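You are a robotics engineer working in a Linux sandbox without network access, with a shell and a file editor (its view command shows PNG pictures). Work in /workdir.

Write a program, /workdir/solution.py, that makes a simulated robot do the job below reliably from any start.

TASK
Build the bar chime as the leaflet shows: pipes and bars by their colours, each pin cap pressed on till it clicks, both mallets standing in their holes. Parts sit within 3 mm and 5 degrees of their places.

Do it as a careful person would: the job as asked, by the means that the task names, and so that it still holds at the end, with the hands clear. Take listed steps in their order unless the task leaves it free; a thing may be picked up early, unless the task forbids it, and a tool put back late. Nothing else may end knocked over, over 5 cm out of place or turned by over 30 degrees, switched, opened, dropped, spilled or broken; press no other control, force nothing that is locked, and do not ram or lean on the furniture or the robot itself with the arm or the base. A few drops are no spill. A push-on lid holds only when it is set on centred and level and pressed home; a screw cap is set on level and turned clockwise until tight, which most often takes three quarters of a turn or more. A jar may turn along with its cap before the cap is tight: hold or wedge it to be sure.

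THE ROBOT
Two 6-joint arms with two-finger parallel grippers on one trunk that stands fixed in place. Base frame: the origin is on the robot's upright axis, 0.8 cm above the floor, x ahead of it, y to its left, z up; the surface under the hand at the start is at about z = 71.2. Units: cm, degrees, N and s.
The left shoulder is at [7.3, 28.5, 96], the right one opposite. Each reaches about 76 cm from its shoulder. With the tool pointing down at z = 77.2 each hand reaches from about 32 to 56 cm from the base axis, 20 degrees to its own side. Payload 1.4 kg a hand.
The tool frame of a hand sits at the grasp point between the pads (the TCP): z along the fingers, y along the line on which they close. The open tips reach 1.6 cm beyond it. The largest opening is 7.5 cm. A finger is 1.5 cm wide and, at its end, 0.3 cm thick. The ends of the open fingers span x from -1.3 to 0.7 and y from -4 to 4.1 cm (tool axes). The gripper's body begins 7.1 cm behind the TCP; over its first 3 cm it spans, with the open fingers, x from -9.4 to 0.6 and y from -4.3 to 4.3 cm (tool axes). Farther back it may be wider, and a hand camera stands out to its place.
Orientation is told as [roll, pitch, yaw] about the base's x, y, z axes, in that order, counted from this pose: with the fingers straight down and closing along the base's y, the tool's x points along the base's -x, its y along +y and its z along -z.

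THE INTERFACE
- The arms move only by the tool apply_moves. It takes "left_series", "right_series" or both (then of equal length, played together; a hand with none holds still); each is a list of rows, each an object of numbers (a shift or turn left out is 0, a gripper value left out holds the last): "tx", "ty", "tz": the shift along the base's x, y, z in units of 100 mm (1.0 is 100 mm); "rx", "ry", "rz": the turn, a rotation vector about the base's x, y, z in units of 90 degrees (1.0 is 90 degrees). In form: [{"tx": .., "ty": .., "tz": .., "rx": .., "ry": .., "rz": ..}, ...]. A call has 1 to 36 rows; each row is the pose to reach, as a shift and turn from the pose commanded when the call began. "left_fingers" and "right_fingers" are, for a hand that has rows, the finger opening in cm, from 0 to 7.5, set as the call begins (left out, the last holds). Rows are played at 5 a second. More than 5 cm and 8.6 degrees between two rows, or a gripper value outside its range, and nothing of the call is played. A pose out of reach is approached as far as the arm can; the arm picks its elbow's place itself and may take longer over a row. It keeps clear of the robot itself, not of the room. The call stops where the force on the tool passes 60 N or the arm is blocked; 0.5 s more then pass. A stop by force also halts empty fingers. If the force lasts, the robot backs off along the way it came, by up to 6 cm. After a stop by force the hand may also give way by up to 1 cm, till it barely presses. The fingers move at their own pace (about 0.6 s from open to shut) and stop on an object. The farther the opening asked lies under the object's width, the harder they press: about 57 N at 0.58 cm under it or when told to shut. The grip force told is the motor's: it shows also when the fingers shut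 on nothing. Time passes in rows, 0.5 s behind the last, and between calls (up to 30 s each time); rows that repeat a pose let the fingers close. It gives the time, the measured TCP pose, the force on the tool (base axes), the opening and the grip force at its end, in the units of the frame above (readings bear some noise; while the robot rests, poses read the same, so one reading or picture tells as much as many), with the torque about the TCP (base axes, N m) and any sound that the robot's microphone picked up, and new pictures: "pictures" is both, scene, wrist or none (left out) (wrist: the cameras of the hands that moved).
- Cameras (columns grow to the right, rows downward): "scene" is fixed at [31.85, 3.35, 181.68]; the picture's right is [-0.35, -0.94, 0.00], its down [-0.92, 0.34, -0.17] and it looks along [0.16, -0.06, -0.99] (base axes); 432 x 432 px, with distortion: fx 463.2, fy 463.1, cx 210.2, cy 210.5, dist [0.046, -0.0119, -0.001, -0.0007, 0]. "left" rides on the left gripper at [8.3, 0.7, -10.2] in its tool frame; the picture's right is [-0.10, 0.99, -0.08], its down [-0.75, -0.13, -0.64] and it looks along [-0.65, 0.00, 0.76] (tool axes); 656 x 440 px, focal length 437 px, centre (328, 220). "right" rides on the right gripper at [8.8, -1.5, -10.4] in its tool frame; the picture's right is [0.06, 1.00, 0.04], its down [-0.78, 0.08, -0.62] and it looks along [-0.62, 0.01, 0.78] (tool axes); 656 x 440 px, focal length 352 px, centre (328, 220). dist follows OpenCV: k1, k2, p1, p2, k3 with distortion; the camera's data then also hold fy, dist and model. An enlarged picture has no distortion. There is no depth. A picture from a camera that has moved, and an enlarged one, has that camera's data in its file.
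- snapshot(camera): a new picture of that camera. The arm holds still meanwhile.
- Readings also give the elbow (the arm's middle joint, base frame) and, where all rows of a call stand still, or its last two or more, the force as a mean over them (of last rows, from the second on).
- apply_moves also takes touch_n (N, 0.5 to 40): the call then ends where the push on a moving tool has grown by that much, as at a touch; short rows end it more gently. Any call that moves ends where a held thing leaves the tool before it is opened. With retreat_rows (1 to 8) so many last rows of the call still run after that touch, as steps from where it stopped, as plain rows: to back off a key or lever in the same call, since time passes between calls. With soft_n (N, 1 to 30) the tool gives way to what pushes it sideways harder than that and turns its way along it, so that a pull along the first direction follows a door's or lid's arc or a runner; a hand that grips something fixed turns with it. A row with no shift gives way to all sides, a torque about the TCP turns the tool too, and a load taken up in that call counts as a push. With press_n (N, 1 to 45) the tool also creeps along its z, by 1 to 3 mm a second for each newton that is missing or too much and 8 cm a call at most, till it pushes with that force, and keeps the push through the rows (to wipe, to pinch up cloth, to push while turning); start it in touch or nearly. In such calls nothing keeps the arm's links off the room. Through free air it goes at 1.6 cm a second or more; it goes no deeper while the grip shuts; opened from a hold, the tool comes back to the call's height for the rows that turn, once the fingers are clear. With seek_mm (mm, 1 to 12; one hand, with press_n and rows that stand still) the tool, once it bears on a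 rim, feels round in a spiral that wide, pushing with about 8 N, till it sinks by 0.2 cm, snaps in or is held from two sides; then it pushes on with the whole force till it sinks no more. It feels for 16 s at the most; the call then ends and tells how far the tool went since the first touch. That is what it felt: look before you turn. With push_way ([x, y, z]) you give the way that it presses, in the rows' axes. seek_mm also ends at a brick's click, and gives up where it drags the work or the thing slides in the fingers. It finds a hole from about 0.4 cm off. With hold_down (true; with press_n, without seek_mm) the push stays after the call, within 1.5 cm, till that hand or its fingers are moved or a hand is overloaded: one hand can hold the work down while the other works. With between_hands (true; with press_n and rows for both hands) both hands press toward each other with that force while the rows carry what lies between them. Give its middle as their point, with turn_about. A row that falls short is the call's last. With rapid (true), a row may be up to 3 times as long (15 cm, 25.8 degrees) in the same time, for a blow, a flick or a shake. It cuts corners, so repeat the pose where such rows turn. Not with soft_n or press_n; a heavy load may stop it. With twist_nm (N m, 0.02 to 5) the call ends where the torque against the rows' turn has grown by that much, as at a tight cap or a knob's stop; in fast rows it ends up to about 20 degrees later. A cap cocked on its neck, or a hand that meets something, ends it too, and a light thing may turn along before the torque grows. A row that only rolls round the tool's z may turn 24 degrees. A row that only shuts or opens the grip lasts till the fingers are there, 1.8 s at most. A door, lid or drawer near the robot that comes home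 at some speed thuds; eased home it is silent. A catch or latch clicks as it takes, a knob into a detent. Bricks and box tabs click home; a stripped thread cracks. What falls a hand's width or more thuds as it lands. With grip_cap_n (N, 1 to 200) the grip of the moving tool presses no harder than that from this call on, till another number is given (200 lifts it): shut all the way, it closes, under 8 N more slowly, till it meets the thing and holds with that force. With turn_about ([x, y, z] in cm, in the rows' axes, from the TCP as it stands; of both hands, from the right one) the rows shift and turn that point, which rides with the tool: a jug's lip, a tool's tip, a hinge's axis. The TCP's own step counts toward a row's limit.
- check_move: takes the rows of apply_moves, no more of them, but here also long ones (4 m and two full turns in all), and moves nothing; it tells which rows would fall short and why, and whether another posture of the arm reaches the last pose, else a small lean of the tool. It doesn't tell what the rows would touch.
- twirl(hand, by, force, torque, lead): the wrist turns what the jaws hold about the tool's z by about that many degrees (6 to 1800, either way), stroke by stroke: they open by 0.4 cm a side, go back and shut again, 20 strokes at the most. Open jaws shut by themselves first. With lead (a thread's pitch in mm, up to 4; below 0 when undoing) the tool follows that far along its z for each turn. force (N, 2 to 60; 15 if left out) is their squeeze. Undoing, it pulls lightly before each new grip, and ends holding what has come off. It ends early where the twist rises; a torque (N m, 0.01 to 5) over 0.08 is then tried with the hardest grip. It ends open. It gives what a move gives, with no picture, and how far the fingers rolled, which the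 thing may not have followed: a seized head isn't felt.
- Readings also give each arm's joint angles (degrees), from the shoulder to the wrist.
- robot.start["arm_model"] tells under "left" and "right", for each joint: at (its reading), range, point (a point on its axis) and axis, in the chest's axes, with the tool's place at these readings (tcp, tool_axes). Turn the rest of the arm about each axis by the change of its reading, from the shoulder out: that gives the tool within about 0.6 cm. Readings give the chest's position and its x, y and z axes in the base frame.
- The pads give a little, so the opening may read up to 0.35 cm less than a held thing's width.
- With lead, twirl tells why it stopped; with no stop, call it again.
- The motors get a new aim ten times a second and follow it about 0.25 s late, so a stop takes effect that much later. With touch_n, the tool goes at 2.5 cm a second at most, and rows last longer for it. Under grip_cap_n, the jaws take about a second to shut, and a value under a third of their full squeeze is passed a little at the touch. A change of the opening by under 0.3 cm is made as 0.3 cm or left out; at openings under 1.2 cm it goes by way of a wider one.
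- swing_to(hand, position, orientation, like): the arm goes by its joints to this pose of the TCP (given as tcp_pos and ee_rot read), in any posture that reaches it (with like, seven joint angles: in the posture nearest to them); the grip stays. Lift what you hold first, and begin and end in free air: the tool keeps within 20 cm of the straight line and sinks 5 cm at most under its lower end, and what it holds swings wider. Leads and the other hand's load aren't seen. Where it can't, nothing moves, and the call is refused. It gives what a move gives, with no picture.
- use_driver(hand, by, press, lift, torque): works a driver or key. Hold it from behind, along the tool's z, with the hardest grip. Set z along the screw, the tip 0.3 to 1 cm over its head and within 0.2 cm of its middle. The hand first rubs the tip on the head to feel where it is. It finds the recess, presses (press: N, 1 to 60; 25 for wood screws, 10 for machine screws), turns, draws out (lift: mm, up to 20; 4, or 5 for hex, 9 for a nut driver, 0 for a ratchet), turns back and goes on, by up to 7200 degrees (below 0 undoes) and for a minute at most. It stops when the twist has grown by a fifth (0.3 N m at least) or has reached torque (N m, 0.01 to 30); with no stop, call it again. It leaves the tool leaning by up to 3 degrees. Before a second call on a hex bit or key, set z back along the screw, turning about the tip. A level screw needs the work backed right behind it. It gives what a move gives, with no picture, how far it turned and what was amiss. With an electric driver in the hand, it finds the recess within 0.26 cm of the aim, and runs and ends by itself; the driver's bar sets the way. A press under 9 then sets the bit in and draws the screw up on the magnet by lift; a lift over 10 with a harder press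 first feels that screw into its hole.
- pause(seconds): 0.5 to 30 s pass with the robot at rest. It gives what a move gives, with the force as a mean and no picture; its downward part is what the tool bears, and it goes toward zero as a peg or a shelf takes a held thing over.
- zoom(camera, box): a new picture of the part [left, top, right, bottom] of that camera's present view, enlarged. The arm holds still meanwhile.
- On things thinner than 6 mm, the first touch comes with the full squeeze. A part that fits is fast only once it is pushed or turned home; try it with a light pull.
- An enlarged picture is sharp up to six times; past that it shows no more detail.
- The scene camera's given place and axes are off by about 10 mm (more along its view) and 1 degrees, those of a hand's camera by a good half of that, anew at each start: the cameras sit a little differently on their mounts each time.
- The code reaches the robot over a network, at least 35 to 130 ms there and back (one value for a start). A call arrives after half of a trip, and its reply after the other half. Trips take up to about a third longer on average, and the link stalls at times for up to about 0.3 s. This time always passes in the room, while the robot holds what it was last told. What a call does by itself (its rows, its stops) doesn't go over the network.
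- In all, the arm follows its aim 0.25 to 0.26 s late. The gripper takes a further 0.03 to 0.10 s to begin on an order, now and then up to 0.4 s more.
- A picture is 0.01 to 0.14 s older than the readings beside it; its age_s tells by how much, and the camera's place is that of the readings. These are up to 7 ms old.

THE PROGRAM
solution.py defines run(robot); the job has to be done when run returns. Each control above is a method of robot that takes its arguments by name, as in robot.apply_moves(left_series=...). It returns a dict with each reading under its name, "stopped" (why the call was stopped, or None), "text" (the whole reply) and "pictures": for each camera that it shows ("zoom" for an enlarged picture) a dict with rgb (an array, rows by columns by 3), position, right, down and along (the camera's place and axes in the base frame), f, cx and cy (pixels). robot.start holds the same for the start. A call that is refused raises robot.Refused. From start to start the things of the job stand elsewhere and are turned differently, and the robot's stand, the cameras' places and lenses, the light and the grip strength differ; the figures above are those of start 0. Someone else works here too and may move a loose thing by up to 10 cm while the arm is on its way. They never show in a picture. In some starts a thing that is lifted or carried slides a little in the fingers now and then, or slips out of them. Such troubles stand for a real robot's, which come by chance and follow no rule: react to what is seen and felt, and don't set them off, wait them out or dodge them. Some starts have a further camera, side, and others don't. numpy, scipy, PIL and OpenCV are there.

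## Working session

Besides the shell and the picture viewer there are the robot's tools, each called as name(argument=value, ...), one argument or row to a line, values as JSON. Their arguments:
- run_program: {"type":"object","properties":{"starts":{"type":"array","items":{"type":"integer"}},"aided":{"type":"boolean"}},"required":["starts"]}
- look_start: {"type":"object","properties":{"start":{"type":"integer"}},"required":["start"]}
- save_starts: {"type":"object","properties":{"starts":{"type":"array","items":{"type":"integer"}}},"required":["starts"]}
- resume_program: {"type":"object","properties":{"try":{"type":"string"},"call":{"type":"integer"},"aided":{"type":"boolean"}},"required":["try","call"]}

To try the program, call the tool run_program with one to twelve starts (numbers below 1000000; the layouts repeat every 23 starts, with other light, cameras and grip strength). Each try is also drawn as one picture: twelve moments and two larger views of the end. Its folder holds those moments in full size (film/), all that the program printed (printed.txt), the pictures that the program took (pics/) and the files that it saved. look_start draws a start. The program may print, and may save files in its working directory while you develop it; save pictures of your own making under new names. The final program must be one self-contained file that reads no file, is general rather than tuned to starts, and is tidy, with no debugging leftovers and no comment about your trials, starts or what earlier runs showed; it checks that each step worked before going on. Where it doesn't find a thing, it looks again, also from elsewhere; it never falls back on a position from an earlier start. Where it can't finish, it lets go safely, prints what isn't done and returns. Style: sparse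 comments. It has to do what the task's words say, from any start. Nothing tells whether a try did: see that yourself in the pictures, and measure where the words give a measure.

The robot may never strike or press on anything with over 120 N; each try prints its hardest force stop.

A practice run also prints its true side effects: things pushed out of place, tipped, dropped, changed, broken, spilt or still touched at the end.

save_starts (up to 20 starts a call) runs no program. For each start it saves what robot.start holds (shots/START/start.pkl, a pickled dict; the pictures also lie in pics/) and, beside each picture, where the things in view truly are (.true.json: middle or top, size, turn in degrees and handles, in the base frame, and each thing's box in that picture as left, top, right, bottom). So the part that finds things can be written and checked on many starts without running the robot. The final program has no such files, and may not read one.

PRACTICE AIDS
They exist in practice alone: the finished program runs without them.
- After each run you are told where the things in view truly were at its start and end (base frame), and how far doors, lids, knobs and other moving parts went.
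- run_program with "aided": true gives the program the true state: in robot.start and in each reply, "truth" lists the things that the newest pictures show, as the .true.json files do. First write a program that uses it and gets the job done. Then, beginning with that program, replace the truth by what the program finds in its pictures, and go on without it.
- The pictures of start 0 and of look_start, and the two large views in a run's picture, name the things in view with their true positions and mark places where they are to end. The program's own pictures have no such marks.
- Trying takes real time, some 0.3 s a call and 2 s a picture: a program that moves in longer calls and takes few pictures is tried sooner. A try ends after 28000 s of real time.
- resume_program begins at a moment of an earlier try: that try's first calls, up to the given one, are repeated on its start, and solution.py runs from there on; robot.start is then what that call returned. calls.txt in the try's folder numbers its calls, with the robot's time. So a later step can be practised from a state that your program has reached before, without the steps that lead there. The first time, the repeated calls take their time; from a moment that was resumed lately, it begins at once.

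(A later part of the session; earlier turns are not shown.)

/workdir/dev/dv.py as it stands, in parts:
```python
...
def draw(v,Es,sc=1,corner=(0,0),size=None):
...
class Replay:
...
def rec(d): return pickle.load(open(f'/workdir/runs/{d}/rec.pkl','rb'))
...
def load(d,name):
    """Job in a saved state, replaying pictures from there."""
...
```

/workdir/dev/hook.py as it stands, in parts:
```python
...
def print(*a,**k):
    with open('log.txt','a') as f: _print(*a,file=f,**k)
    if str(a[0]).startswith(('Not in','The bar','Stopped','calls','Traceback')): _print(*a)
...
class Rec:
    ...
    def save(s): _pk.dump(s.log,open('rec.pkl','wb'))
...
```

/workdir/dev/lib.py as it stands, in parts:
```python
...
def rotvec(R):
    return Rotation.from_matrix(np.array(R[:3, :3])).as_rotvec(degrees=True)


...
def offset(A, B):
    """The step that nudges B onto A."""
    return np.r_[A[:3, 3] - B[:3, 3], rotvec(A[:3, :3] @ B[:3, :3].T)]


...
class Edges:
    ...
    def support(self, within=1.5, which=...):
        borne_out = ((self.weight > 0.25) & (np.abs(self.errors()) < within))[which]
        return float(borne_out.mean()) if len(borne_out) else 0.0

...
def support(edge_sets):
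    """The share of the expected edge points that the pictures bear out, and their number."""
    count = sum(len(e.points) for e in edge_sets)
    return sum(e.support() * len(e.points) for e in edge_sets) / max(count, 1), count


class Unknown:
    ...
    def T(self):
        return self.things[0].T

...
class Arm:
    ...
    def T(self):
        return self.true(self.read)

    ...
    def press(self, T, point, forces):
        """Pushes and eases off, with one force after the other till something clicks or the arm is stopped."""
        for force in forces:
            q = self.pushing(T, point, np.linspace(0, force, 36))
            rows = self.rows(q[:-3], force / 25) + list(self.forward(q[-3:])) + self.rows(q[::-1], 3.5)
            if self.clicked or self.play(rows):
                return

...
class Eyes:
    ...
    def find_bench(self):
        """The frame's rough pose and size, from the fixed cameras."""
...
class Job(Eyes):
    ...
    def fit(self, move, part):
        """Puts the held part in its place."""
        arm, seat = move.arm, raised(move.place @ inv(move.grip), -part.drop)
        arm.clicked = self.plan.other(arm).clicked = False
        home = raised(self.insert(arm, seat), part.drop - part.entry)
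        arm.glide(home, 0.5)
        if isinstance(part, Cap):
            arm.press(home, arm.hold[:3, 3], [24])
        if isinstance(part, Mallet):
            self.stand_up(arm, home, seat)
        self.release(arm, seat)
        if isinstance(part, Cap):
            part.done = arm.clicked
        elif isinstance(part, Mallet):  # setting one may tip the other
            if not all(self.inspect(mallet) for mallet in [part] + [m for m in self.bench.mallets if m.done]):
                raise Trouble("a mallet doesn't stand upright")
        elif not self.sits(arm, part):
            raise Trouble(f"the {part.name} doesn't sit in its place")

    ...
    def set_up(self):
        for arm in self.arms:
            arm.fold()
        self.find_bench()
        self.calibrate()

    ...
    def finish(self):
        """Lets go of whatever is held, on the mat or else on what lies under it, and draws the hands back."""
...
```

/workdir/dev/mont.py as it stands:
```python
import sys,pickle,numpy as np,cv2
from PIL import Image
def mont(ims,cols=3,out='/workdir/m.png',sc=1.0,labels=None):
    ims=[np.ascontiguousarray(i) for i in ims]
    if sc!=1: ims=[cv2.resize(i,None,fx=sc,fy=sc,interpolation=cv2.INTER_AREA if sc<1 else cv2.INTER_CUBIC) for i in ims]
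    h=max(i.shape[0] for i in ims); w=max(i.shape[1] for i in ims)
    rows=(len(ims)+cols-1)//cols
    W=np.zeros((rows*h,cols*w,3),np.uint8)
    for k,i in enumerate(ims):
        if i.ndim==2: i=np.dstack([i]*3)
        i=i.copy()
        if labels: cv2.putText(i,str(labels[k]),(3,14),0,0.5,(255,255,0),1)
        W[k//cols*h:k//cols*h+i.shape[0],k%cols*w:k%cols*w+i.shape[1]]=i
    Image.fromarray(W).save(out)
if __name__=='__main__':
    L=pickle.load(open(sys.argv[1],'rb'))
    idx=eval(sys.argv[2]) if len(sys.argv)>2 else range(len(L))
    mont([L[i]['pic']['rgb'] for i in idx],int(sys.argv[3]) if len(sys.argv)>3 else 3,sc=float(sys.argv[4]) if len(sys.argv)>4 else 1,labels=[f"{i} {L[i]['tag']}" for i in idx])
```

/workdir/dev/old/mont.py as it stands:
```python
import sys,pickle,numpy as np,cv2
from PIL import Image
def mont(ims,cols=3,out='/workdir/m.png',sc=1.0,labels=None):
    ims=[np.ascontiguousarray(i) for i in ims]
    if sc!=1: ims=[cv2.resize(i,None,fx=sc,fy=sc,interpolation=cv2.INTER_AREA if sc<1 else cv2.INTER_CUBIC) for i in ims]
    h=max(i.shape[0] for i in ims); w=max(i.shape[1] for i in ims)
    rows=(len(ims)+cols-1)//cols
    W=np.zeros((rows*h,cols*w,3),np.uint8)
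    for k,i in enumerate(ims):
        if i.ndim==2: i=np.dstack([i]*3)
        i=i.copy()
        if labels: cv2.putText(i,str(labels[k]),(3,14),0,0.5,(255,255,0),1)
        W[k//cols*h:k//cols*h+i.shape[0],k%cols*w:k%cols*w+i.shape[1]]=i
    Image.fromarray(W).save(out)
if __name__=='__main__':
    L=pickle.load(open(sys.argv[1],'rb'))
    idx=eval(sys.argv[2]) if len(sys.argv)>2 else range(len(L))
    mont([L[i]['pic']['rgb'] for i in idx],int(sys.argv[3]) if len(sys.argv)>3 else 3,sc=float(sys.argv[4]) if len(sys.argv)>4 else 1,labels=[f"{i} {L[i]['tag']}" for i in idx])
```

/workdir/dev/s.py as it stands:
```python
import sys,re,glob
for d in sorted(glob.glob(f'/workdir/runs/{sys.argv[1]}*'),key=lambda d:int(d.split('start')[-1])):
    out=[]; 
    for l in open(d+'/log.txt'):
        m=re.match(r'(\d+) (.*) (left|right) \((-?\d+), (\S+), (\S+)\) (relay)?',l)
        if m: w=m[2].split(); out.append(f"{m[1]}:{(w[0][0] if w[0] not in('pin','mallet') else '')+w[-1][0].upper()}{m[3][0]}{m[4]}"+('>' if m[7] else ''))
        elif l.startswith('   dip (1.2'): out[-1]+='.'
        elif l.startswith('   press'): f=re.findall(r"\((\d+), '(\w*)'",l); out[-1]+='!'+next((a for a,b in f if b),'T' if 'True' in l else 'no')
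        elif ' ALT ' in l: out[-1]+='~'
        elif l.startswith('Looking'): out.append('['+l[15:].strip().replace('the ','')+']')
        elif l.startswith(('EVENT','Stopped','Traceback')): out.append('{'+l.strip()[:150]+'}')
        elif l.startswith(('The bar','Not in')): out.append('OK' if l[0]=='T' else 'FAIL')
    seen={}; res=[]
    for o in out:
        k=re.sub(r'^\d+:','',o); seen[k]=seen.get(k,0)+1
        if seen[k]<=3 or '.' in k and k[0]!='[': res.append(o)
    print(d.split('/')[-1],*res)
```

View /workdir/m.png

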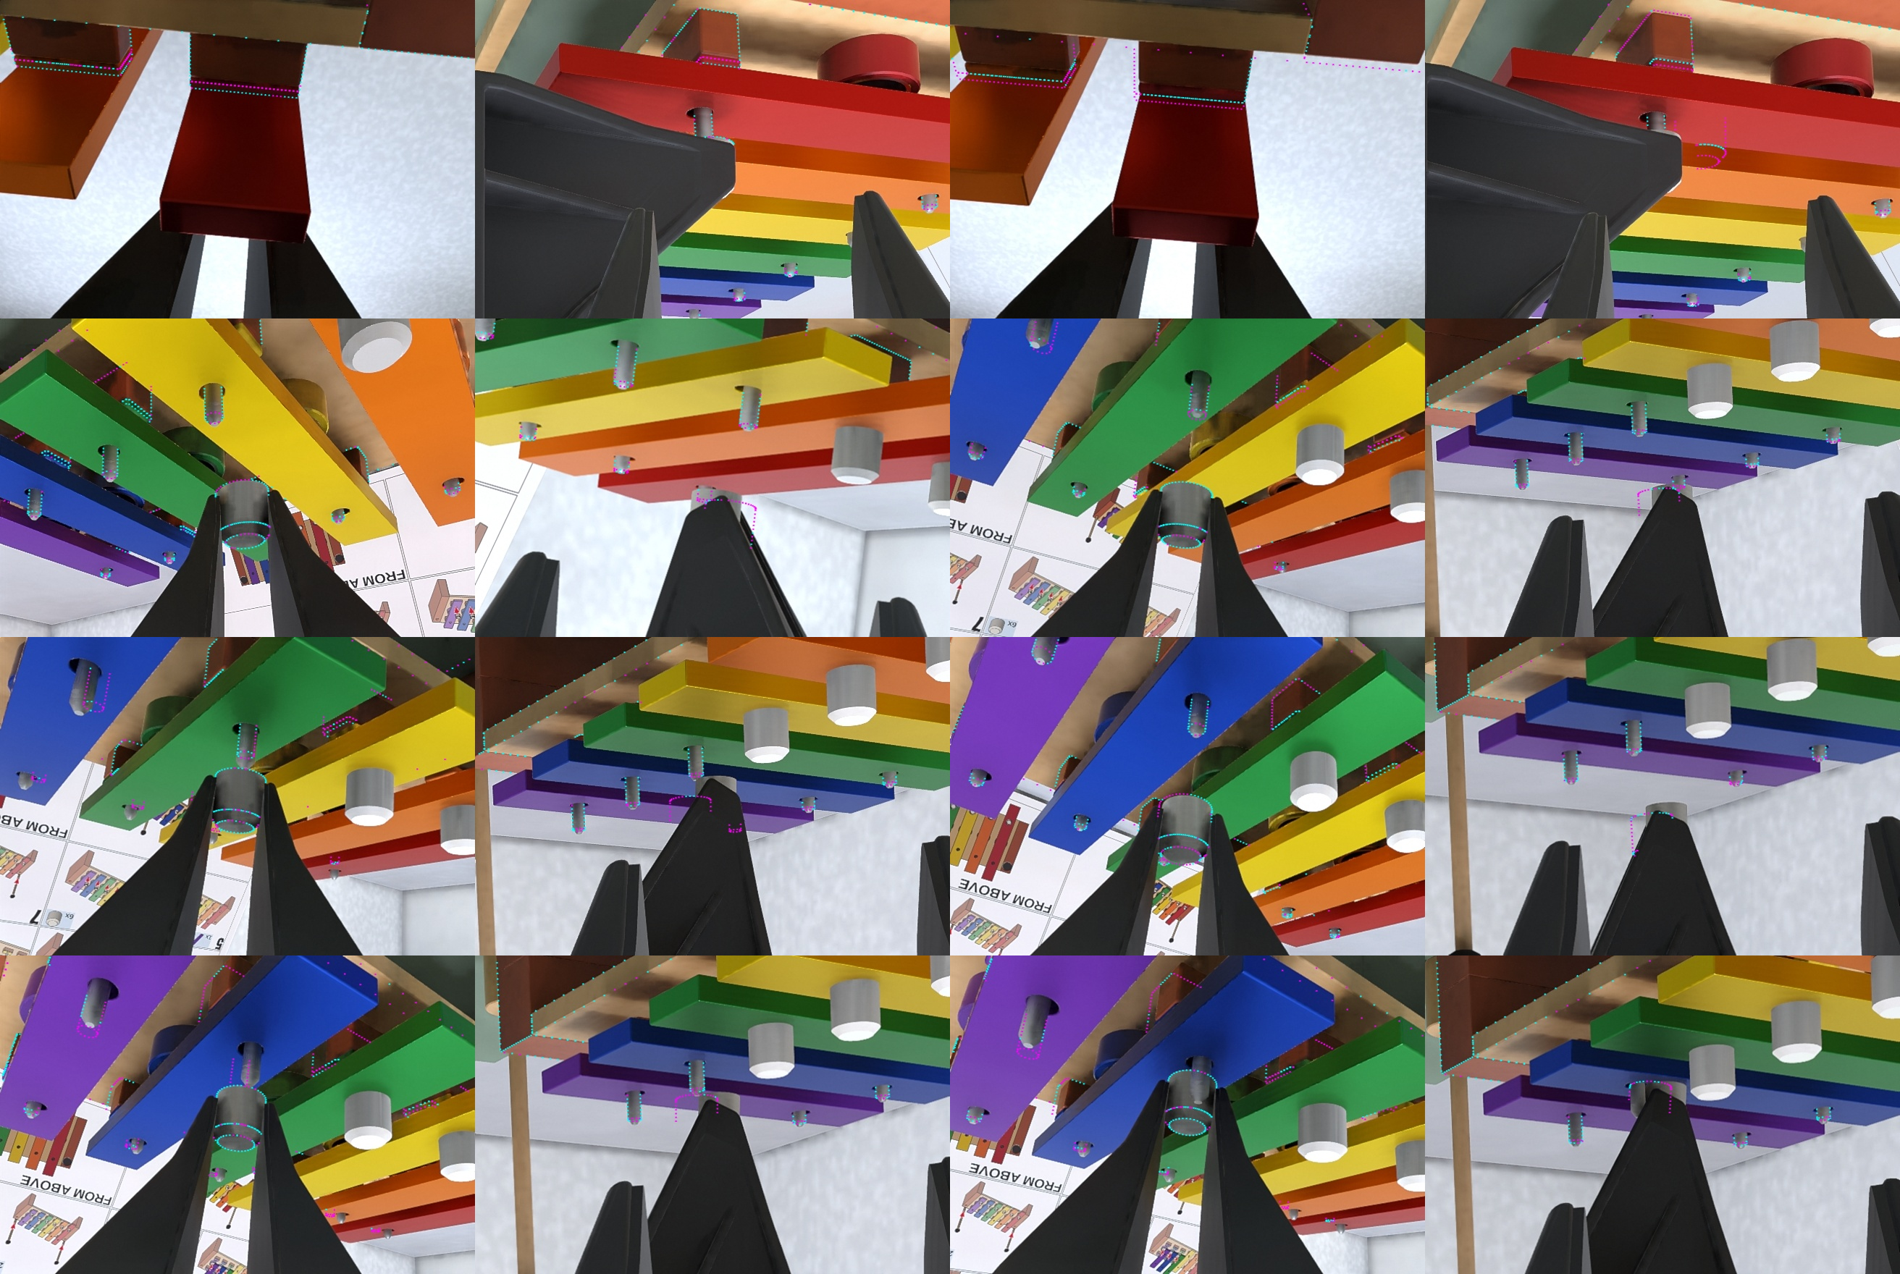

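```bash
cd /workdir; cd dev; python - <<'E'
import pickle,numpy as np
np.set_printoptions(precision=2,suppress=True)
for n in (349,411,562,631):
    S=pickle.load(open(f'/workdir/runs/045_start146/st_{n}.pkl','rb')); print(n,S['F'][:3,3],np.degrees(np.arctan2(S['F'][1,0],S['F'][0,0])).round(2))
E
for r in 025 028 032 035 036 037 039 040 042 044 045; do python s.py $r 2>/dev/null | while read l; do echo "$l" | grep -oE "^[0-9]+_start[0-9]+|[0-9]+:C[lr](60|70|90|125|140|-[0-9]+)[^ ]*( (\[[^]]*\]|\{EVENT[^}]*\}[^ ]*))?" | cut -c1-70 | tr '\n' ' '; echo; done; done | grep ":C"; grep -n "45[3-7]" ../runs/045_start146/calls.txt | head
```

```text
349 [54.73  6.71 80.32] 3.81
411 [54.73  6.71 80.32] 3.81
562 [54.02  6.44 80.32] 3.89
631 [54.02  6.44 80.32] 3.89
025_start8 390:Cr125> [right arm: out of reach.] 406:Cr125> [right arm: out of reach.] 422:Cr125> [right arm: out of reach.] 454:Cr90.~!no 
025_start10 590:Cl70 635:Cl90.!no 
025_start11 812:Cl-12.!no [pin cap doesn't sit in its place.] 1022:Cl-35~. [left arm: out of reach.] 1060:Cr60. {EVENT 1081 ['stops so far: 1', 'stopped in row 16 (right h 1100:Cl60..!no~ 1696:Cl-12............ 
025_start26 479:Cr140> [pin cap is not where it was.] 
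028_start25 548:Cr-12.!no.!38 
032_start31 353:Cl90> 
032_start33 431:Cr70.!no.!38 
035_start48 485:Cr-12.!24 
035_start54 351:Cl90> 363:Cr90.!24 
036_start75 482:Cr60.!no.!38 
036_start78 560:Cr60 [INJECTED hover.] 
037_start77 509:Cr125> 522:Cr90~.!no.!38 
039_start94 585:Cr-12.!no.!38 
039_start102 383:Cl70~.!24 
040_start100 351:Cr90 [pin cap is not in fingers.] 372:Cr90.!24 
040_start117 527:Cr-12.!no.!38 
042_start16 493:Cr140> 
044_start62 480:Cr70.!no.!38 
044_start123 368:Cr90..!24 
045_start146 352:Cr90 [pin cap is not in fingers.] 373:Cr90~.~ [pin cap is not to be seen in fingers.] 435:Cr90. {EVENT 455 ['head pan, tilt: [6.3, 59.9]', 'heard: snap', 's 594:Cl140> 
209:209 455.7 s apply_moves
453:453 980.6 s zoom
454:454 983.7 s apply_moves
455:455 990.8 s apply_moves
456:456 991.7 s swing_to
457:457 993.3 s apply_moves
666:666 1456.8 s apply_moves
```

```bash
cd /workdir/dev; python - <<'E'
import pickle,numpy as np,glob
np.set_printoptions(precision=2,suppress=True)
tot=0
for d in sorted(glob.glob('/workdir/runs/0[2-4]*')):
    fs=sorted([f for f in glob.glob(d+'/st_*.pkl') if f.split('_')[-1][:-4].isdigit()],key=lambda f:int(f.split('_')[-1][:-4]))
    if len(fs)<18 or d.split('/')[-1]<'028': continue
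    tot+=1; last=None; out=[]
    for f in fs:
        F=pickle.load(open(f,'rb'))['F']
        if last is not None and np.abs(F-last).max()>1e-6: out.append((f.split('_')[-1][:-4],(F-last)[:2,3],round(float(np.degrees((F[:3,:3]@last[:3,:3].T)[1,0])),2)))
        last=F
    if out: print(d.split('/')[-1],out)
print(tot)
E
sed -n 1,515p ../src/1_vis.py | awk '/^class Edges/,0'
```

```text
044_start40 [('789', array([-0.28, -0.07]), 0.01)]
045_start146 [('562', array([-0.7 , -0.27]), 0.08)]
57
class Edges:
    """The visible edge points of one body in one view, with the colour step expected across each."""

    def __init__(self, view, body, others, spacing=5.0, limit=900):
        self.view, self.body = view, body
        eye = carry(inv(body.T), view.T[:3, 3])
        points, tangents, owner = [], [], []
        for solid in body.solids:
            if solid.drawn:
                p, t = map(np.vstack, zip(*solid.outline(eye, spacing * np.linalg.norm(solid.middle - eye) / view.f)))
                front = solid.faces(eye, p)
                points.append(p[front])
                tangents.append(t[front])
                owner.append(np.full(front.sum(), id(solid)))
        self.points, self.tangents, self.owner = np.vstack(points), np.vstack(tangents), np.concatenate(owner)
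        self.keep(view.inside(self.pixels()))
        pixels, normals = self.pixels(), self.normals()
        bodies = [body] + [b for b in others if b is not body]
        n = len(pixels)
        depth, owner, colour = cast(view, np.vstack([pixels - 1.6 * normals, pixels + 1.6 * normals]), bodies)
        depth, owner, colour = depth.reshape(2, n), owner.reshape(2, n), colour.reshape(2, n, 3)
        distance = np.linalg.norm(self.points - eye, axis=1)
        slack = 0.05 + 7 * distance / view.f
        step = np.log(colour[1] + DIM) - np.log(colour[0] + DIM)
        own = owner == self.owner
        size = np.linalg.norm(step, axis=1)
        grey = (owner[0] != owner[1]) & (size < 1.5) & (abs(chroma(colour)) < 0.12).all(0)
        chosen = np.flatnonzero(own.any(0) & (own | (depth > distance - slack)).all(0) & (grey | (size > 0.1)))
        chosen = chosen[np.linspace(0, len(chosen) - 1, min(limit, len(chosen))).astype(int)]
        self.keep(chosen)
        self.step, self.grey = unit(step[chosen]), grey[chosen]
        hued = (abs(chroma(colour[1]) - chroma(colour[0])) > 0.45) & (colour.max(2) > 50).all(0)
        self.stress = np.eye(3) - 0.25 * hued[chosen, None, None]  # between two hues, shadows count for little

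    def keep(self, which):
        self.points, self.tangents, self.owner = self.points[which], self.tangents[which], self.owner[which]

    def pixels(self):
        return self.view.project(carry(self.body.T, self.points))

    def normals(self):
        ahead = self.view.project(carry(self.body.T, self.points + 0.01 * self.tangents)) - self.pixels()
        return unit(ahead[:, ::-1] * [1, -1])

    def match(self, reach):
        """Looks along each normal for the edge; sets normal, found (pixels) and weight (0 where none)."""
        pixels, self.normal = self.pixels(), self.normals()
        self.found, self.weight = pixels, np.zeros(len(pixels))
        if not len(pixels):
            return
        k = np.arange(-int(reach) - 3, int(reach) + 4)
        grid = pixels[:, None] + k[:, None] * self.normal[:, None]
        side = (self.normal[:, ::-1] * [1, -1])[:, None]
        profile = sum(self.view.sample(grid + s * side) for s in (-2, -1, 0, 1, 2)) / 5
        slope = (profile[:, 3:-1] - profile[:, 1:-3]) + 0.5 * (profile[:, 4:] - profile[:, :-4])
        step = np.log(profile[:, 4:] + DIM) - np.log(profile[:, :-4] + DIM)
        size, contrast = np.linalg.norm(slope, axis=2), np.linalg.norm(step, axis=2) * self.view.gain
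        agree = np.sum(unit(step @ self.stress) * unit(self.step[:, None] @ self.stress), axis=2)
        agree[self.grey] = np.maximum(agree[self.grey], 0.6)  # grey on grey may be lighter or darker
        score = (contrast / (contrast + 0.15) * np.clip((agree + 0.1) / 0.8, 0, 1) * (contrast > 0.07))[:, 1:-1]
        a, b, c = size[:, :-2], size[:, 1:-1], size[:, 2:]
        score = score * ((b >= a) & (b > c))
        best = (score * np.exp(-0.7 * (k[3:-3] / reach) ** 2)).argmax(1)
        row = np.arange(len(best))
        a, b, c = a[row, best], b[row, best], c[row, best]
        shift = k[3:-3][best] + np.clip(0.5 * (c - a) / np.maximum(2 * b - a - c, 1e-6), -0.5, 0.5)
        self.found, self.weight = pixels + shift[:, None] * self.normal, score[row, best]

    def errors(self):
        return np.sum((self.pixels() - self.found) * self.normal, axis=1)

    def support(self, within=1.5, which=...):
        borne_out = ((self.weight > 0.25) & (np.abs(self.errors()) < within))[which]
        return float(borne_out.mean()) if len(borne_out) else 0.0

    def gradients(self):
        """The points in the base frame, and how each one's error changes as it moves."""
        points, view = carry(self.body.T, self.points), self.view
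        q = (points - view.T[:3, 3]) @ view.T[:3, :3]
        g = np.c_[self.normal, -np.sum(self.normal * q[:, :2], axis=1) / q[:, 2]] * view.f / q[:, 2:]
        return points, g @ view.T[:3, :3].T

    def expected_slopes(self):
        normals = self.normals()
        return np.c_[normals[:, :1] * self.step, normals[:, 1:] * self.step].astype(np.float32)

    def agreement(self, poses, shrink):
        """How well the edges agree with the picture for each of these poses of the body."""
        pixels = self.view.project(self.points @ poses[:, :3, :3].swapaxes(1, 2) + poses[:, None, :3, 3])
        cells = self.view.size // shrink
        x, y = np.moveaxis(((pixels + 0.5) // shrink).clip(0, cells - 1).astype(int), -1, 0)
        along = np.einsum("pnc,nc->pn", self.view.slope(np.zeros(2), cells, shrink)[y, x], self.expected_slopes())
        return np.sum(np.maximum(along, 0) ** 2, axis=1)

    def best_shift(self, reach, shrink):
        """The picture shift (pixels) at which the edges agree best with the picture, and how well."""
        n = int(np.ceil(reach / shrink))
        pixels = self.pixels()
        shown = self.view.inside(pixels, 0)
        if not shown.any():
            return np.zeros(2), 0.0
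        corner = np.floor(pixels[shown].min(0)) - (n + 2) * shrink
        cells = ((pixels[shown] - corner + 0.5) // shrink).astype(int)
        slope = self.view.slope(corner, cells.max(0) + n + 3, shrink)
        score = np.zeros((2 * n + 1, 2 * n + 1), np.float32)
        for (x, y), w in zip(cells, self.expected_slopes()[shown]):
            score += np.maximum(slope[y - n:y + n + 1, x - n:x + n + 1] @ w, 0) ** 2
        y, x = np.unravel_index(score.argmax(), score.shape) if score.any() else (n, n)
        return shrink * np.array([x - n, y - n], float), float(score.max()) / len(pixels)

    def best_run(self, field, reach):
        """The picture shift at which the most edge runs with the field's grain, and how much of it (cm)."""
        pixels, n = self.pixels(), int(reach)
        lengths = 7.5 / np.exp(-cdist(pixels, pixels) ** 2 / 18).sum(1) / self.view.scale(self.body.T[:3, 3])
        field, score = np.pad(field, n), np.zeros((2 * n + 1, 2 * n + 1))
        for (x, y), way, length in zip(pixels.round().astype(int), (self.normals() @ [1, -1j]) ** 2, lengths):
            score += length * ((field[y:y + 2 * n + 1, x:x + 2 * n + 1] * way).real - 0.1)
        y, x = np.unravel_index(score.argmax(), score.shape)
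        return np.array([x - n, y - n], float), score.max()


def support(edge_sets):
    """The share of the expected edge points that the pictures bear out, and their number."""
    count = sum(len(e.points) for e in edge_sets)
    return sum(e.support() * len(e.points) for e in edge_sets) / max(count, 1), count


class Unknown:
    """A pose to be fitted, shared by some bodies or views; spread is its covariance beforehand."""

    def __init__(self, things, spread):
        self.things, self.prior, self.firmness = things, things[0].T, np.linalg.inv(spread)
        if getattr(things[0], "is_round", False):  # its spin doesn't show, so it is held
            self.firmness[3:, 3:] += 100 * np.outer(self.prior[:3, 2], self.prior[:3, 2])

    @property
    def T(self):
        return self.things[0].T

    def put(self, T):
        for thing in self.things:
            thing.T = T

    def effect(self, edges, points, slopes):
        sign = (edges.body in self.things) - (edges.view in self.things)
        return sign * np.c_[slopes, np.radians(np.cross(points - self.T[:3, 3], slopes))]


def refine(unknowns, make_edges, reaches):
    """Moves bodies and views till the edges fit; gives the last edges."""
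    firmness = block_diag(*[u.firmness for u in unknowns])
    for reach in reaches:
        edge_sets = make_edges()
        for edges in edge_sets:
            edges.match(reach)
        for _ in range(3):
            H, g = firmness, firmness @ np.concatenate([offset(u.T, u.prior) for u in unknowns])
            for edges in edge_sets:
                points, slopes = edges.gradients()
                J, e = np.hstack([u.effect(edges, points, slopes) for u in unknowns]), edges.errors()
                w = edges.weight / (1 + (e / (0.4 + reach / 4)) ** 2) / (0.5 + reach / 4) ** 2
                H, g = H + J.T @ (J * w[:, None]), g + J.T @ (w * e)
            for u, step in zip(unknowns, np.linalg.solve(H, -g).reshape(-1, 6)):
                u.put(nudged(u.T, step))
    return edge_sets


def loose(shift, angle, T=np.eye(4)):
    """A pose covariance from standard deviations (cm, degrees) along the axes of T."""
    axes = block_diag(T[:3, :3] * shift, T[:3, :3] * angle)
    return axes @ axes.T


def aim_roughly(view, body, others, reach, turns=(0,), zooms=(0,)):
    """Turns the view's camera so that the body falls about where the picture shows it."""
    edges, start = Edges(view, body, others, limit=300), view.T
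    if len(edges.points) < 20:
        return
    distance = np.linalg.norm(carry(body.T, edges.points).mean(0) - start[:3, 3])
    tries = []
    for angle in turns:
        for zoom in zooms:
            view.T = nudged(start, np.r_[start[:3, 2] * zoom * distance, start[:3, 2] * angle])
            shift, score = edges.best_shift(reach, 3)
            middle = edges.pixels().mean(0)
            tries.append((score, nudged(view.T, np.r_[0, 0, 0, swing(view.rays(middle + shift), view.rays(middle))])))
    view.T = max(tries, key=lambda t: t[0])[1]
```

```bash
cd /workdir/dev; python - <<'E'
from dv import *
for d,ks in (('045_start146',range(354,361)),('040_start100',range(352,360))):
    L=rec(d)
    for k in ks:
        n,kw,r=L[k]
        if 'right_tcp_pos' in r: print(d,k,kw,r['right_tcp_pos'],r['right_ee_rot'],r['right_width'],r['right_grasp_force'],r['right_force'])
E
awk '/^352 /,/^SURVEY 370/' ../runs/045_start146/log.txt | cut -c1-150; awk '/^351 /,/^   moved/' ../runs/040_start100/log.txt | cut -c1-170; ls ../runs/040_start100/lo_3[5-7]*
```

```text
045_start146 354 {'right_fingers': 2.493915958589892} [30.6, -5.43, 76.04] [3.3, 0.3, 146.6] 2.52 0.0 [-0.3, 0.0, 0.7]
045_start146 355 {'right_fingers': 2.493915958589892} [30.6, -5.43, 76.05] [3.3, 0.3, 146.6] 2.52 0.1 [0.5, -0.2, 1.2]
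045_start146 357 {} [30.76, -4.8, 75.19] [3.6, -0.4, 146.4] 2.52 0.1 [-3.3, -2.9, 1.7]
045_start146 358 {} [30.79, -4.46, 73.94] [3.1, -0.3, 146.4] 2.51 0.0 [-2.8, -5.0, 8.3]
045_start146 359 {'grip_cap_n': 200, 'right_fingers': 0.0} [31.42, -3.86, 73.8] [1.0, -0.2, 146.4] 0.0 42.3 [-0.3, 0.5, 4.3]
045_start146 360 {'right_fingers': 2.493915958589892} [31.46, -3.75, 73.95] [1.1, -0.2, 146.5] 2.51 0.1 [0.2, -0.2, 4.4]
040_start100 352 {} [22.32, -40.11, 104.71] [-1.2, -22.0, -28.6] 3.71 0.1 [1.2, 0.6, 0.5]
040_start100 353 {'right_fingers': 2.491988806290746} [31.28, -2.6, 76.88] [32.8, 1.3, 179.0] 2.5 0.0 [0.7, 0.3, 1.3]
040_start100 354 {'right_fingers': 2.491988806290746} [31.28, -2.61, 76.88] [32.8, 1.2, 179.0] 2.5 0.0 [-0.7, -0.8, 0.6]
040_start100 356 {} [31.36, -1.85, 75.97] [33.1, 0.0, -179.7] 2.5 0.1 [0.9, 1.2, 0.0]
040_start100 357 {} [31.43, -1.79, 74.95] [33.1, 0.6, -179.8] 2.48 0.1 [-2.3, -2.5, 6.7]
040_start100 358 {'grip_cap_n': 200, 'right_fingers': 0.0} [31.38, -1.95, 74.34] [34.0, 0.3, -179.7] 0.0 42.9 [-0.7, 0.8, 2.4]
040_start100 359 {'right_fingers': 2.491988806290746} [31.26, -2.24, 74.82] [35.0, 0.5, -179.5] 2.48 0.1 [-0.8, 1.7, 4.1]
352 pin cap right (90, 0, 1.4)  715.7
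   dip (2.4, -0.15) [ 0.03 -0.21 -0.11] [0.08 0.16 1.19]
Looking again: the pin cap is not in the fingers.
SURVEY 370 pinc -19,-29,-7.2; pinc -22,-27,-7.2; pinc -21,-13,-7.2; pinc -23,-31,-7.2; pinc -17,-39,-7.2; pinc -25,-10,-8.6; malm -1,-25,8.7; malm -1,
351 pin cap right (90, 0, 1.4)  686.2
   dip (2.4, -0.15) [0.02 0.01 0.01] [0.1  0.09 1.54]
Looking again: the pin cap is not in the fingers.
SURVEY 369 pinc -21,-13,-7.2; pinc -22,-27,-7.2; pinc -17,-39,-7.2; pinc -23,-31,-7.2; pinc -19,-29,-7.2; pinc -25,-7,-8.6; malm -1,-25,8.7; malm -1,-34,8.7
kept 369 call 369
369 pin cap left (18, 0, 1.4)  726.6
372 pin cap right (90, 0, 1.4)  734.5
   dip (2.4, -0.15) [0.07 0.1  0.06] [-0.02  0.04  0.37]
   moved [ 0.07  0.8  -0.01] width -0.22 hold [ 0.02  0.    0.21  0.   -0.11  0.  ]
../runs/040_start100/lo_350.pkl
../runs/040_start100/lo_354.pkl
../runs/040_start100/lo_371.pkl
../runs/040_start100/lo_375.pkl
```

```bash
cd /workdir; cat dev/ed.py; python - <<'E'
p='/workdir/src/7_job.py'; s=open(p).read()
old="            arm.press(home, arm.hold[:3, 3], [24])\n"
new="            arm.press(home, arm.hold[:3, 3], [24 if home[2, 2] < -0.6 else 10])  # a level hand drags the board along\n"
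assert old in s; open(p,'w').write(s.replace(old,new))
E
awk 'length>120' src/*.py
cd dev; cat ../src/*.py > lib.py; cat > c1.py <<'E'
from dv import *
d=sys.argv[1]; R=Replay('/workdir/runs/'+d); J=Job(R); ims=[]
orf=lib.refine
def rf(u,*a):
    r=orf(u,*a); print(R.k,len(r),support(r),offset(u[0].T,u[0].prior))
    if len(r)==1: ims.append(cv2.resize(draw(r[0].view,r),(492,330)))
    return r
lib.refine=rf
try: J.set_up()
except Trouble as t:
    print(t); print(J.bench.T[:3,3],rotvec(J.bench.T),J.bench.s)
    if len(sys.argv)>2: J.finish(); J.set_up(); print(J.bench.T[:3,3],rotvec(J.bench.T),J.bench.s,[a.bias for a in J.arms])
ims=ims[:16]; ims+=[0*ims[0]]*(-len(ims)%4)
Image.fromarray(np.vstack([np.hstack(ims[i:i+4]) for i in range(0,len(ims),4)])).save('/workdir/m.png')
E
python c1.py 045_start144 1
```

```text
def sub(f,a,b,n=1):
    f='/workdir/'+f; s=open(f).read(); assert s.count(a)>=1,(f,a); open(f,'w').write(s.replace(a,b,n))
def between(f,a,b,new):
    f='/workdir/'+f; s=open(f).read(); i=s.index(a); j=s.index(b,i+1) if b else len(s); open(f,'w').write(s[:i]+new+s[j:])
5 1 (0.8466666666666667, 900) [ 1.69  2.11  1.72 -0.8   0.82 -0.42]
26 7 (0.7752948479205463, 1611) [ 0.48 -0.39 -0.2  -0.47 -0.61 -0.43]
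26 7 (0.7735732009925558, 1612) [ 0.48 -0.39 -0.2  -0.47 -0.61 -0.42]
26 7 (0.7741935483870968, 1612) [ 0.48 -0.39 -0.2  -0.47 -0.61 -0.42]
26 1 (0.9088888888888889, 900) [ 2.15  4.9  -0.77 -1.5   4.03 -1.64]
26 1 (0.4766666666666667, 900) [ 1.61  3.01 -0.29  2.63  6.88  2.23]
26 1 (0.8777777777777778, 900) [ 2.22  5.25 -1.16  3.4   5.84  0.53]
26 1 (0.3055555555555556, 900) [-0.95  0.73 -0.12 -5.88 10.68  8.23]
26 1 (0.6133333333333333, 900) [ 1.19  2.52 -1.59 -2.71  1.31  0.5 ]
26 1 (0.8707729468599034, 828) [ 2.93  2.55 -2.14 -3.78 -3.11  0.38]
26 1 (0.43, 900) [ 0.78  3.31 -1.08 -2.06 -2.65  2.03]
the left hand doesn't see the frame
[49.8  32.93 80.6 ] [ 0.    0.   34.44] 1.0349836769987468
31 1 (0.9233333333333333, 900) [ 1.53  1.98  1.72 -0.73  0.78 -0.4 ]
52 7 (0.7678460583488517, 1611) [ 0.01 -0.01 -0.   -0.01 -0.07 -0.02]
52 7 (0.770949720670391, 1611) [ 0.01 -0.01 -0.   -0.01 -0.07 -0.02]
52 7 (0.7703289882060832, 1611) [ 0.01 -0.01 -0.   -0.01 -0.07 -0.02]
52 1 (0.33111111111111113, 900) [ 1.04  2.32 -0.28  1.8   3.48  1.92]
52 1 (0.9, 900) [ 2.07  5.22 -1.46  2.01  5.22 -1.68]
52 1 (0.8733333333333333, 900) [ 2.16  5.25 -1.16  3.24  5.96  0.49]
52 1 (0.32555555555555554, 900) [ 1.35  3.6  -0.45  1.57  6.93 -0.6 ]
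52 1 (0.7955555555555556, 900) [ 2.14  3.32 -1.96 -3.05  1.26 -1.03]
52 1 (0.8846153846153846, 832) [ 2.87  2.56 -2.13 -3.73 -2.9   0.28]
52 1 (0.6077777777777778, 900) [ 1.16  3.48 -1.78 -3.5  -1.    1.95]
74 7 (0.7586618876941458, 1674) [ 0.5  -0.19  0.25 -0.57 -0.66 -0.35]
74 7 (0.7586618876941458, 1674) [ 0.5  -0.19  0.26 -0.57 -0.66 -0.35]
74 7 (0.7592592592592593, 1674) [ 0.5  -0.19  0.25 -0.57 -0.66 -0.35]
74 1 (0.8922222222222222, 900) [ 3.    3.73 -0.85  0.03 -2.51  1.98]
74 1 (0.8811111111111111, 900) [ 2.49  3.86 -0.9   0.3  -2.    2.22]
74 1 (0.8711111111111111, 900) [ 1.99  3.76 -0.94  0.39 -1.54  2.27]
74 1 (0.8766666666666667, 900) [ 1.81  3.48 -1.01  0.12 -0.98  2.27]
74 1 (0.8444444444444444, 900) [ 2.26  3.89 -0.85  0.36 -1.71  2.65]
74 1 (0.84, 900) [ 2.42  4.29 -0.71  0.62 -2.46  2.21]
74 1 (0.8522222222222222, 900) [ 2.71  4.4  -0.59  0.54 -2.69  2.32]
[47.92 28.49 82.18] [ 0.    0.   33.48] 1.0207870028376633 [array([-0.81, -0.43,  0.46,  4.54, -2.56, -2.65,  2.07]), array([ 0.08, -0.44, -0.37, -0.55,  0.28, -1.84, -0.28])]
```

View /workdir/m.png

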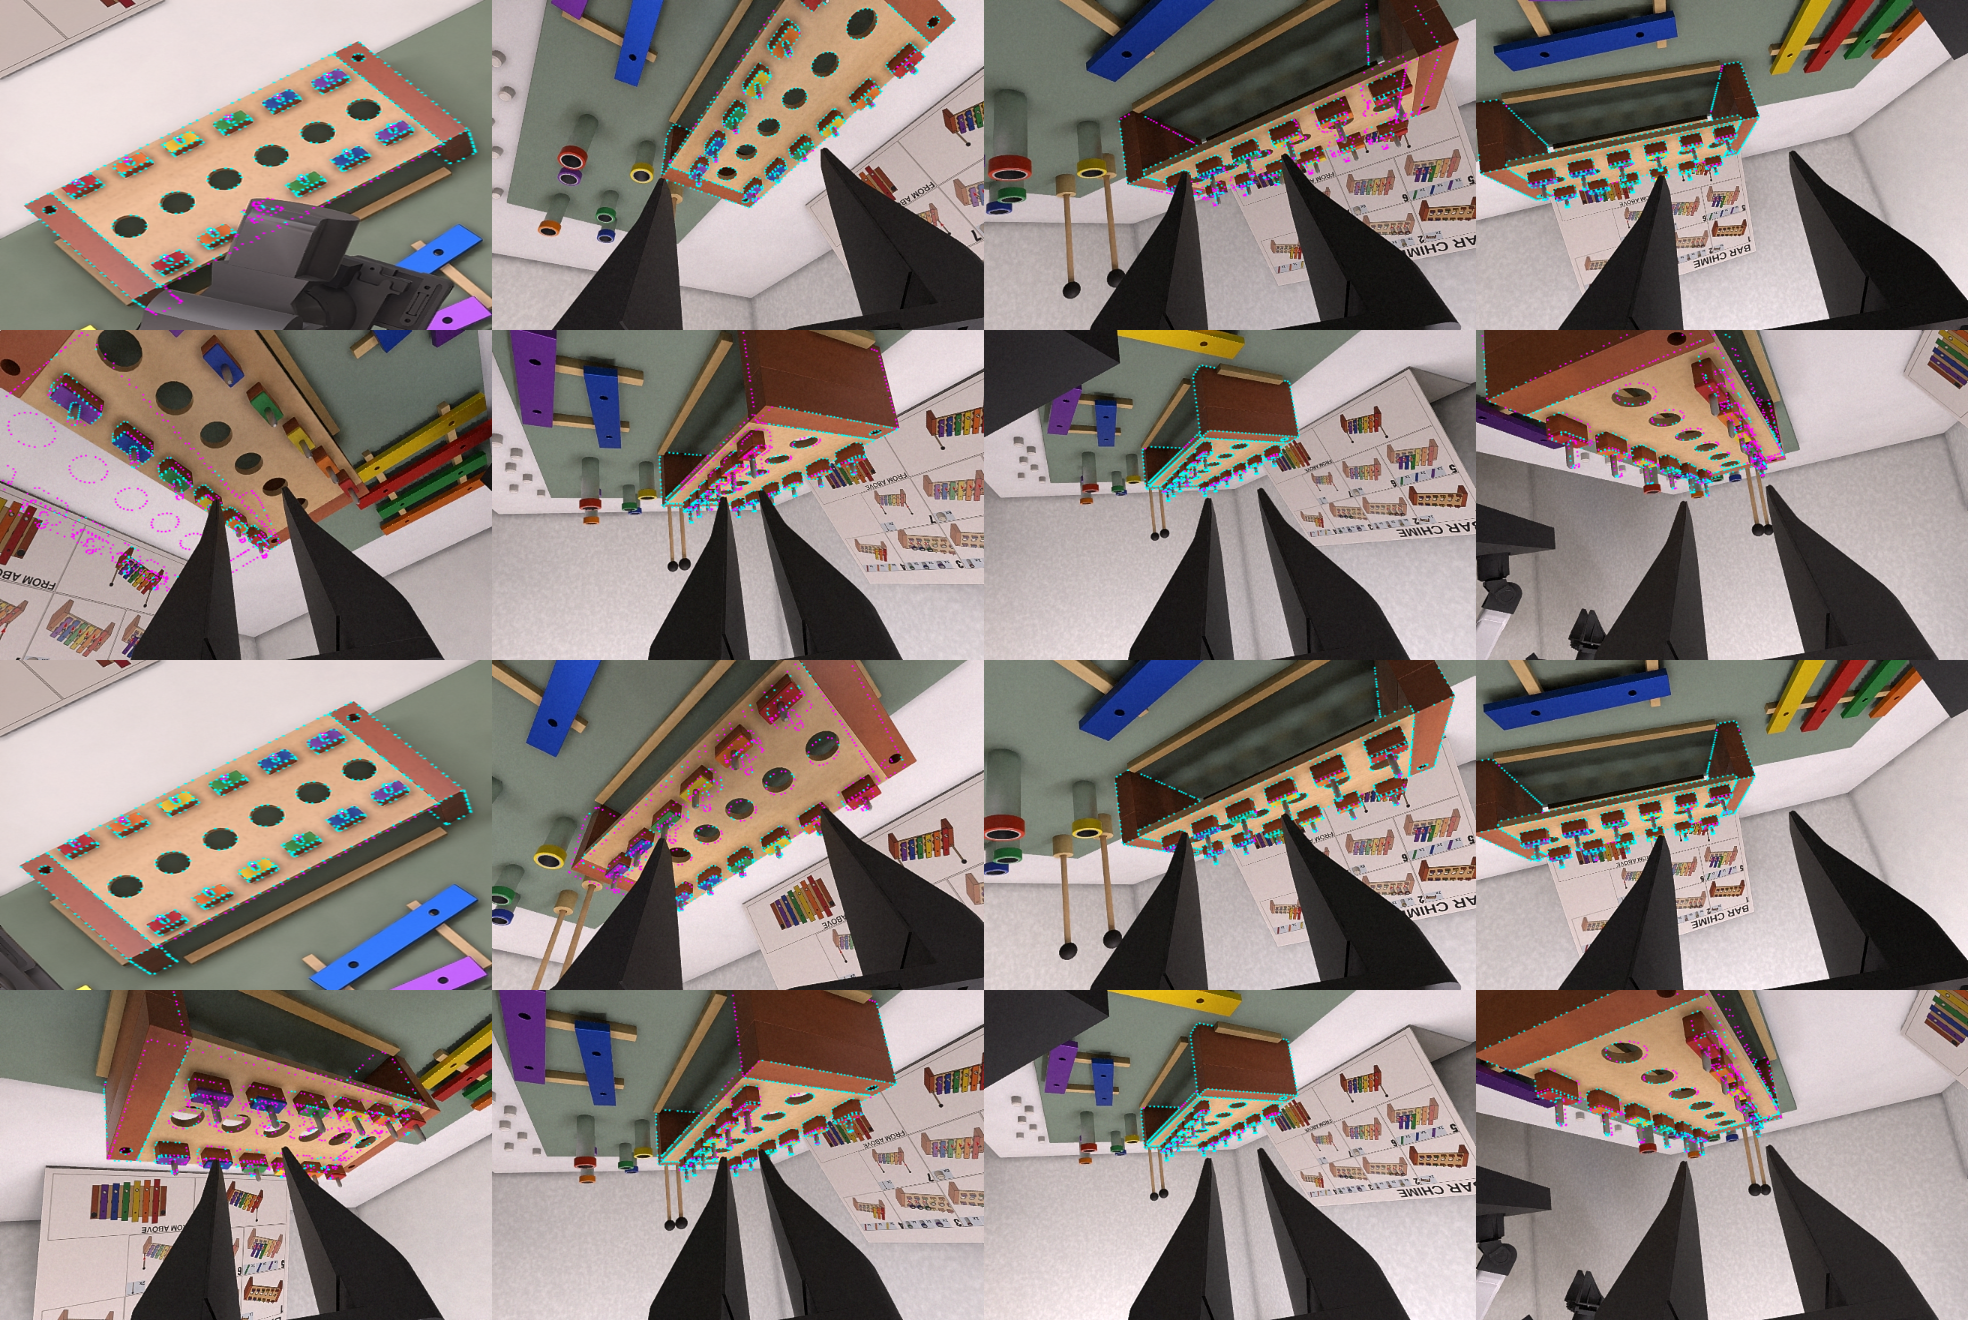

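```bash
cd /workdir; cd dev; cat > c2.py <<'E'
from dv import *
from multiprocessing import Pool
def one(d):
    try:
        R=Replay(d); J=Job(R)
        while R.log[R.k][0]!='snapshot': R.k+=1
        J.find_bench(); f=sorted([f for f in glob.glob(d+'/st_*.pkl') if f.split('_')[-1][:-4].isdigit()],key=lambda f:int(f.split('_')[-1][:-4]))[0]
        S=pickle.load(open(f,'rb')); return d.split('/')[-1],np.r_[offset(J.bench.T,S['F'])[[0,1,2,5]],100*(J.bench.s/S['s']-1)]
    except Exception as e: return None
ds=[d for r in ('028','032','035','036','037','039','040','042','044','045') for d in sorted(glob.glob(f'/workdir/runs/{r}*'))]
with Pool(2) as P: res=[r for r in P.map(one,ds) if r]
X=np.array([r[1] for r in res]); print(len(X),X.mean(0),X.std(0),np.abs(X).max(0))
for n,x in sorted(res,key=lambda r:-np.hypot(*r[1][:2]))[:10]: print(n,x)
E
OMP_NUM_THREADS=1 python c2.py
```

```text
58 [ 0.69 -0.02 -0.28  0.03  0.63] [1.46 1.44 0.72 1.01 1.43] [3.37 4.44 1.68 3.39 3.15]
045_start144 [ 1.89  4.44 -1.58  0.96  1.39]
036_start75 [ 2.94 -2.61 -1.53 -2.48  0.49]
032_start47 [-2.12 -3.03  0.24 -0.74 -1.47]
044_start121 [ 2.58  2.55 -1.47 -0.85  2.91]
039_start97 [ 2.81  2.05 -1.3   1.22  1.92]
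028_start28 [ 3.37  0.3  -1.33  0.62  1.  ]
032_start29 [ 3.11 -1.26 -1.68 -2.39  1.78]
036_start78 [ 2.68  1.78  0.01 -0.48  1.4 ]
035_start51 [ 2.69  1.61 -1.39  0.14  3.1 ]
035_start54 [ 2.86  1.    0.12 -1.66  3.15]
```

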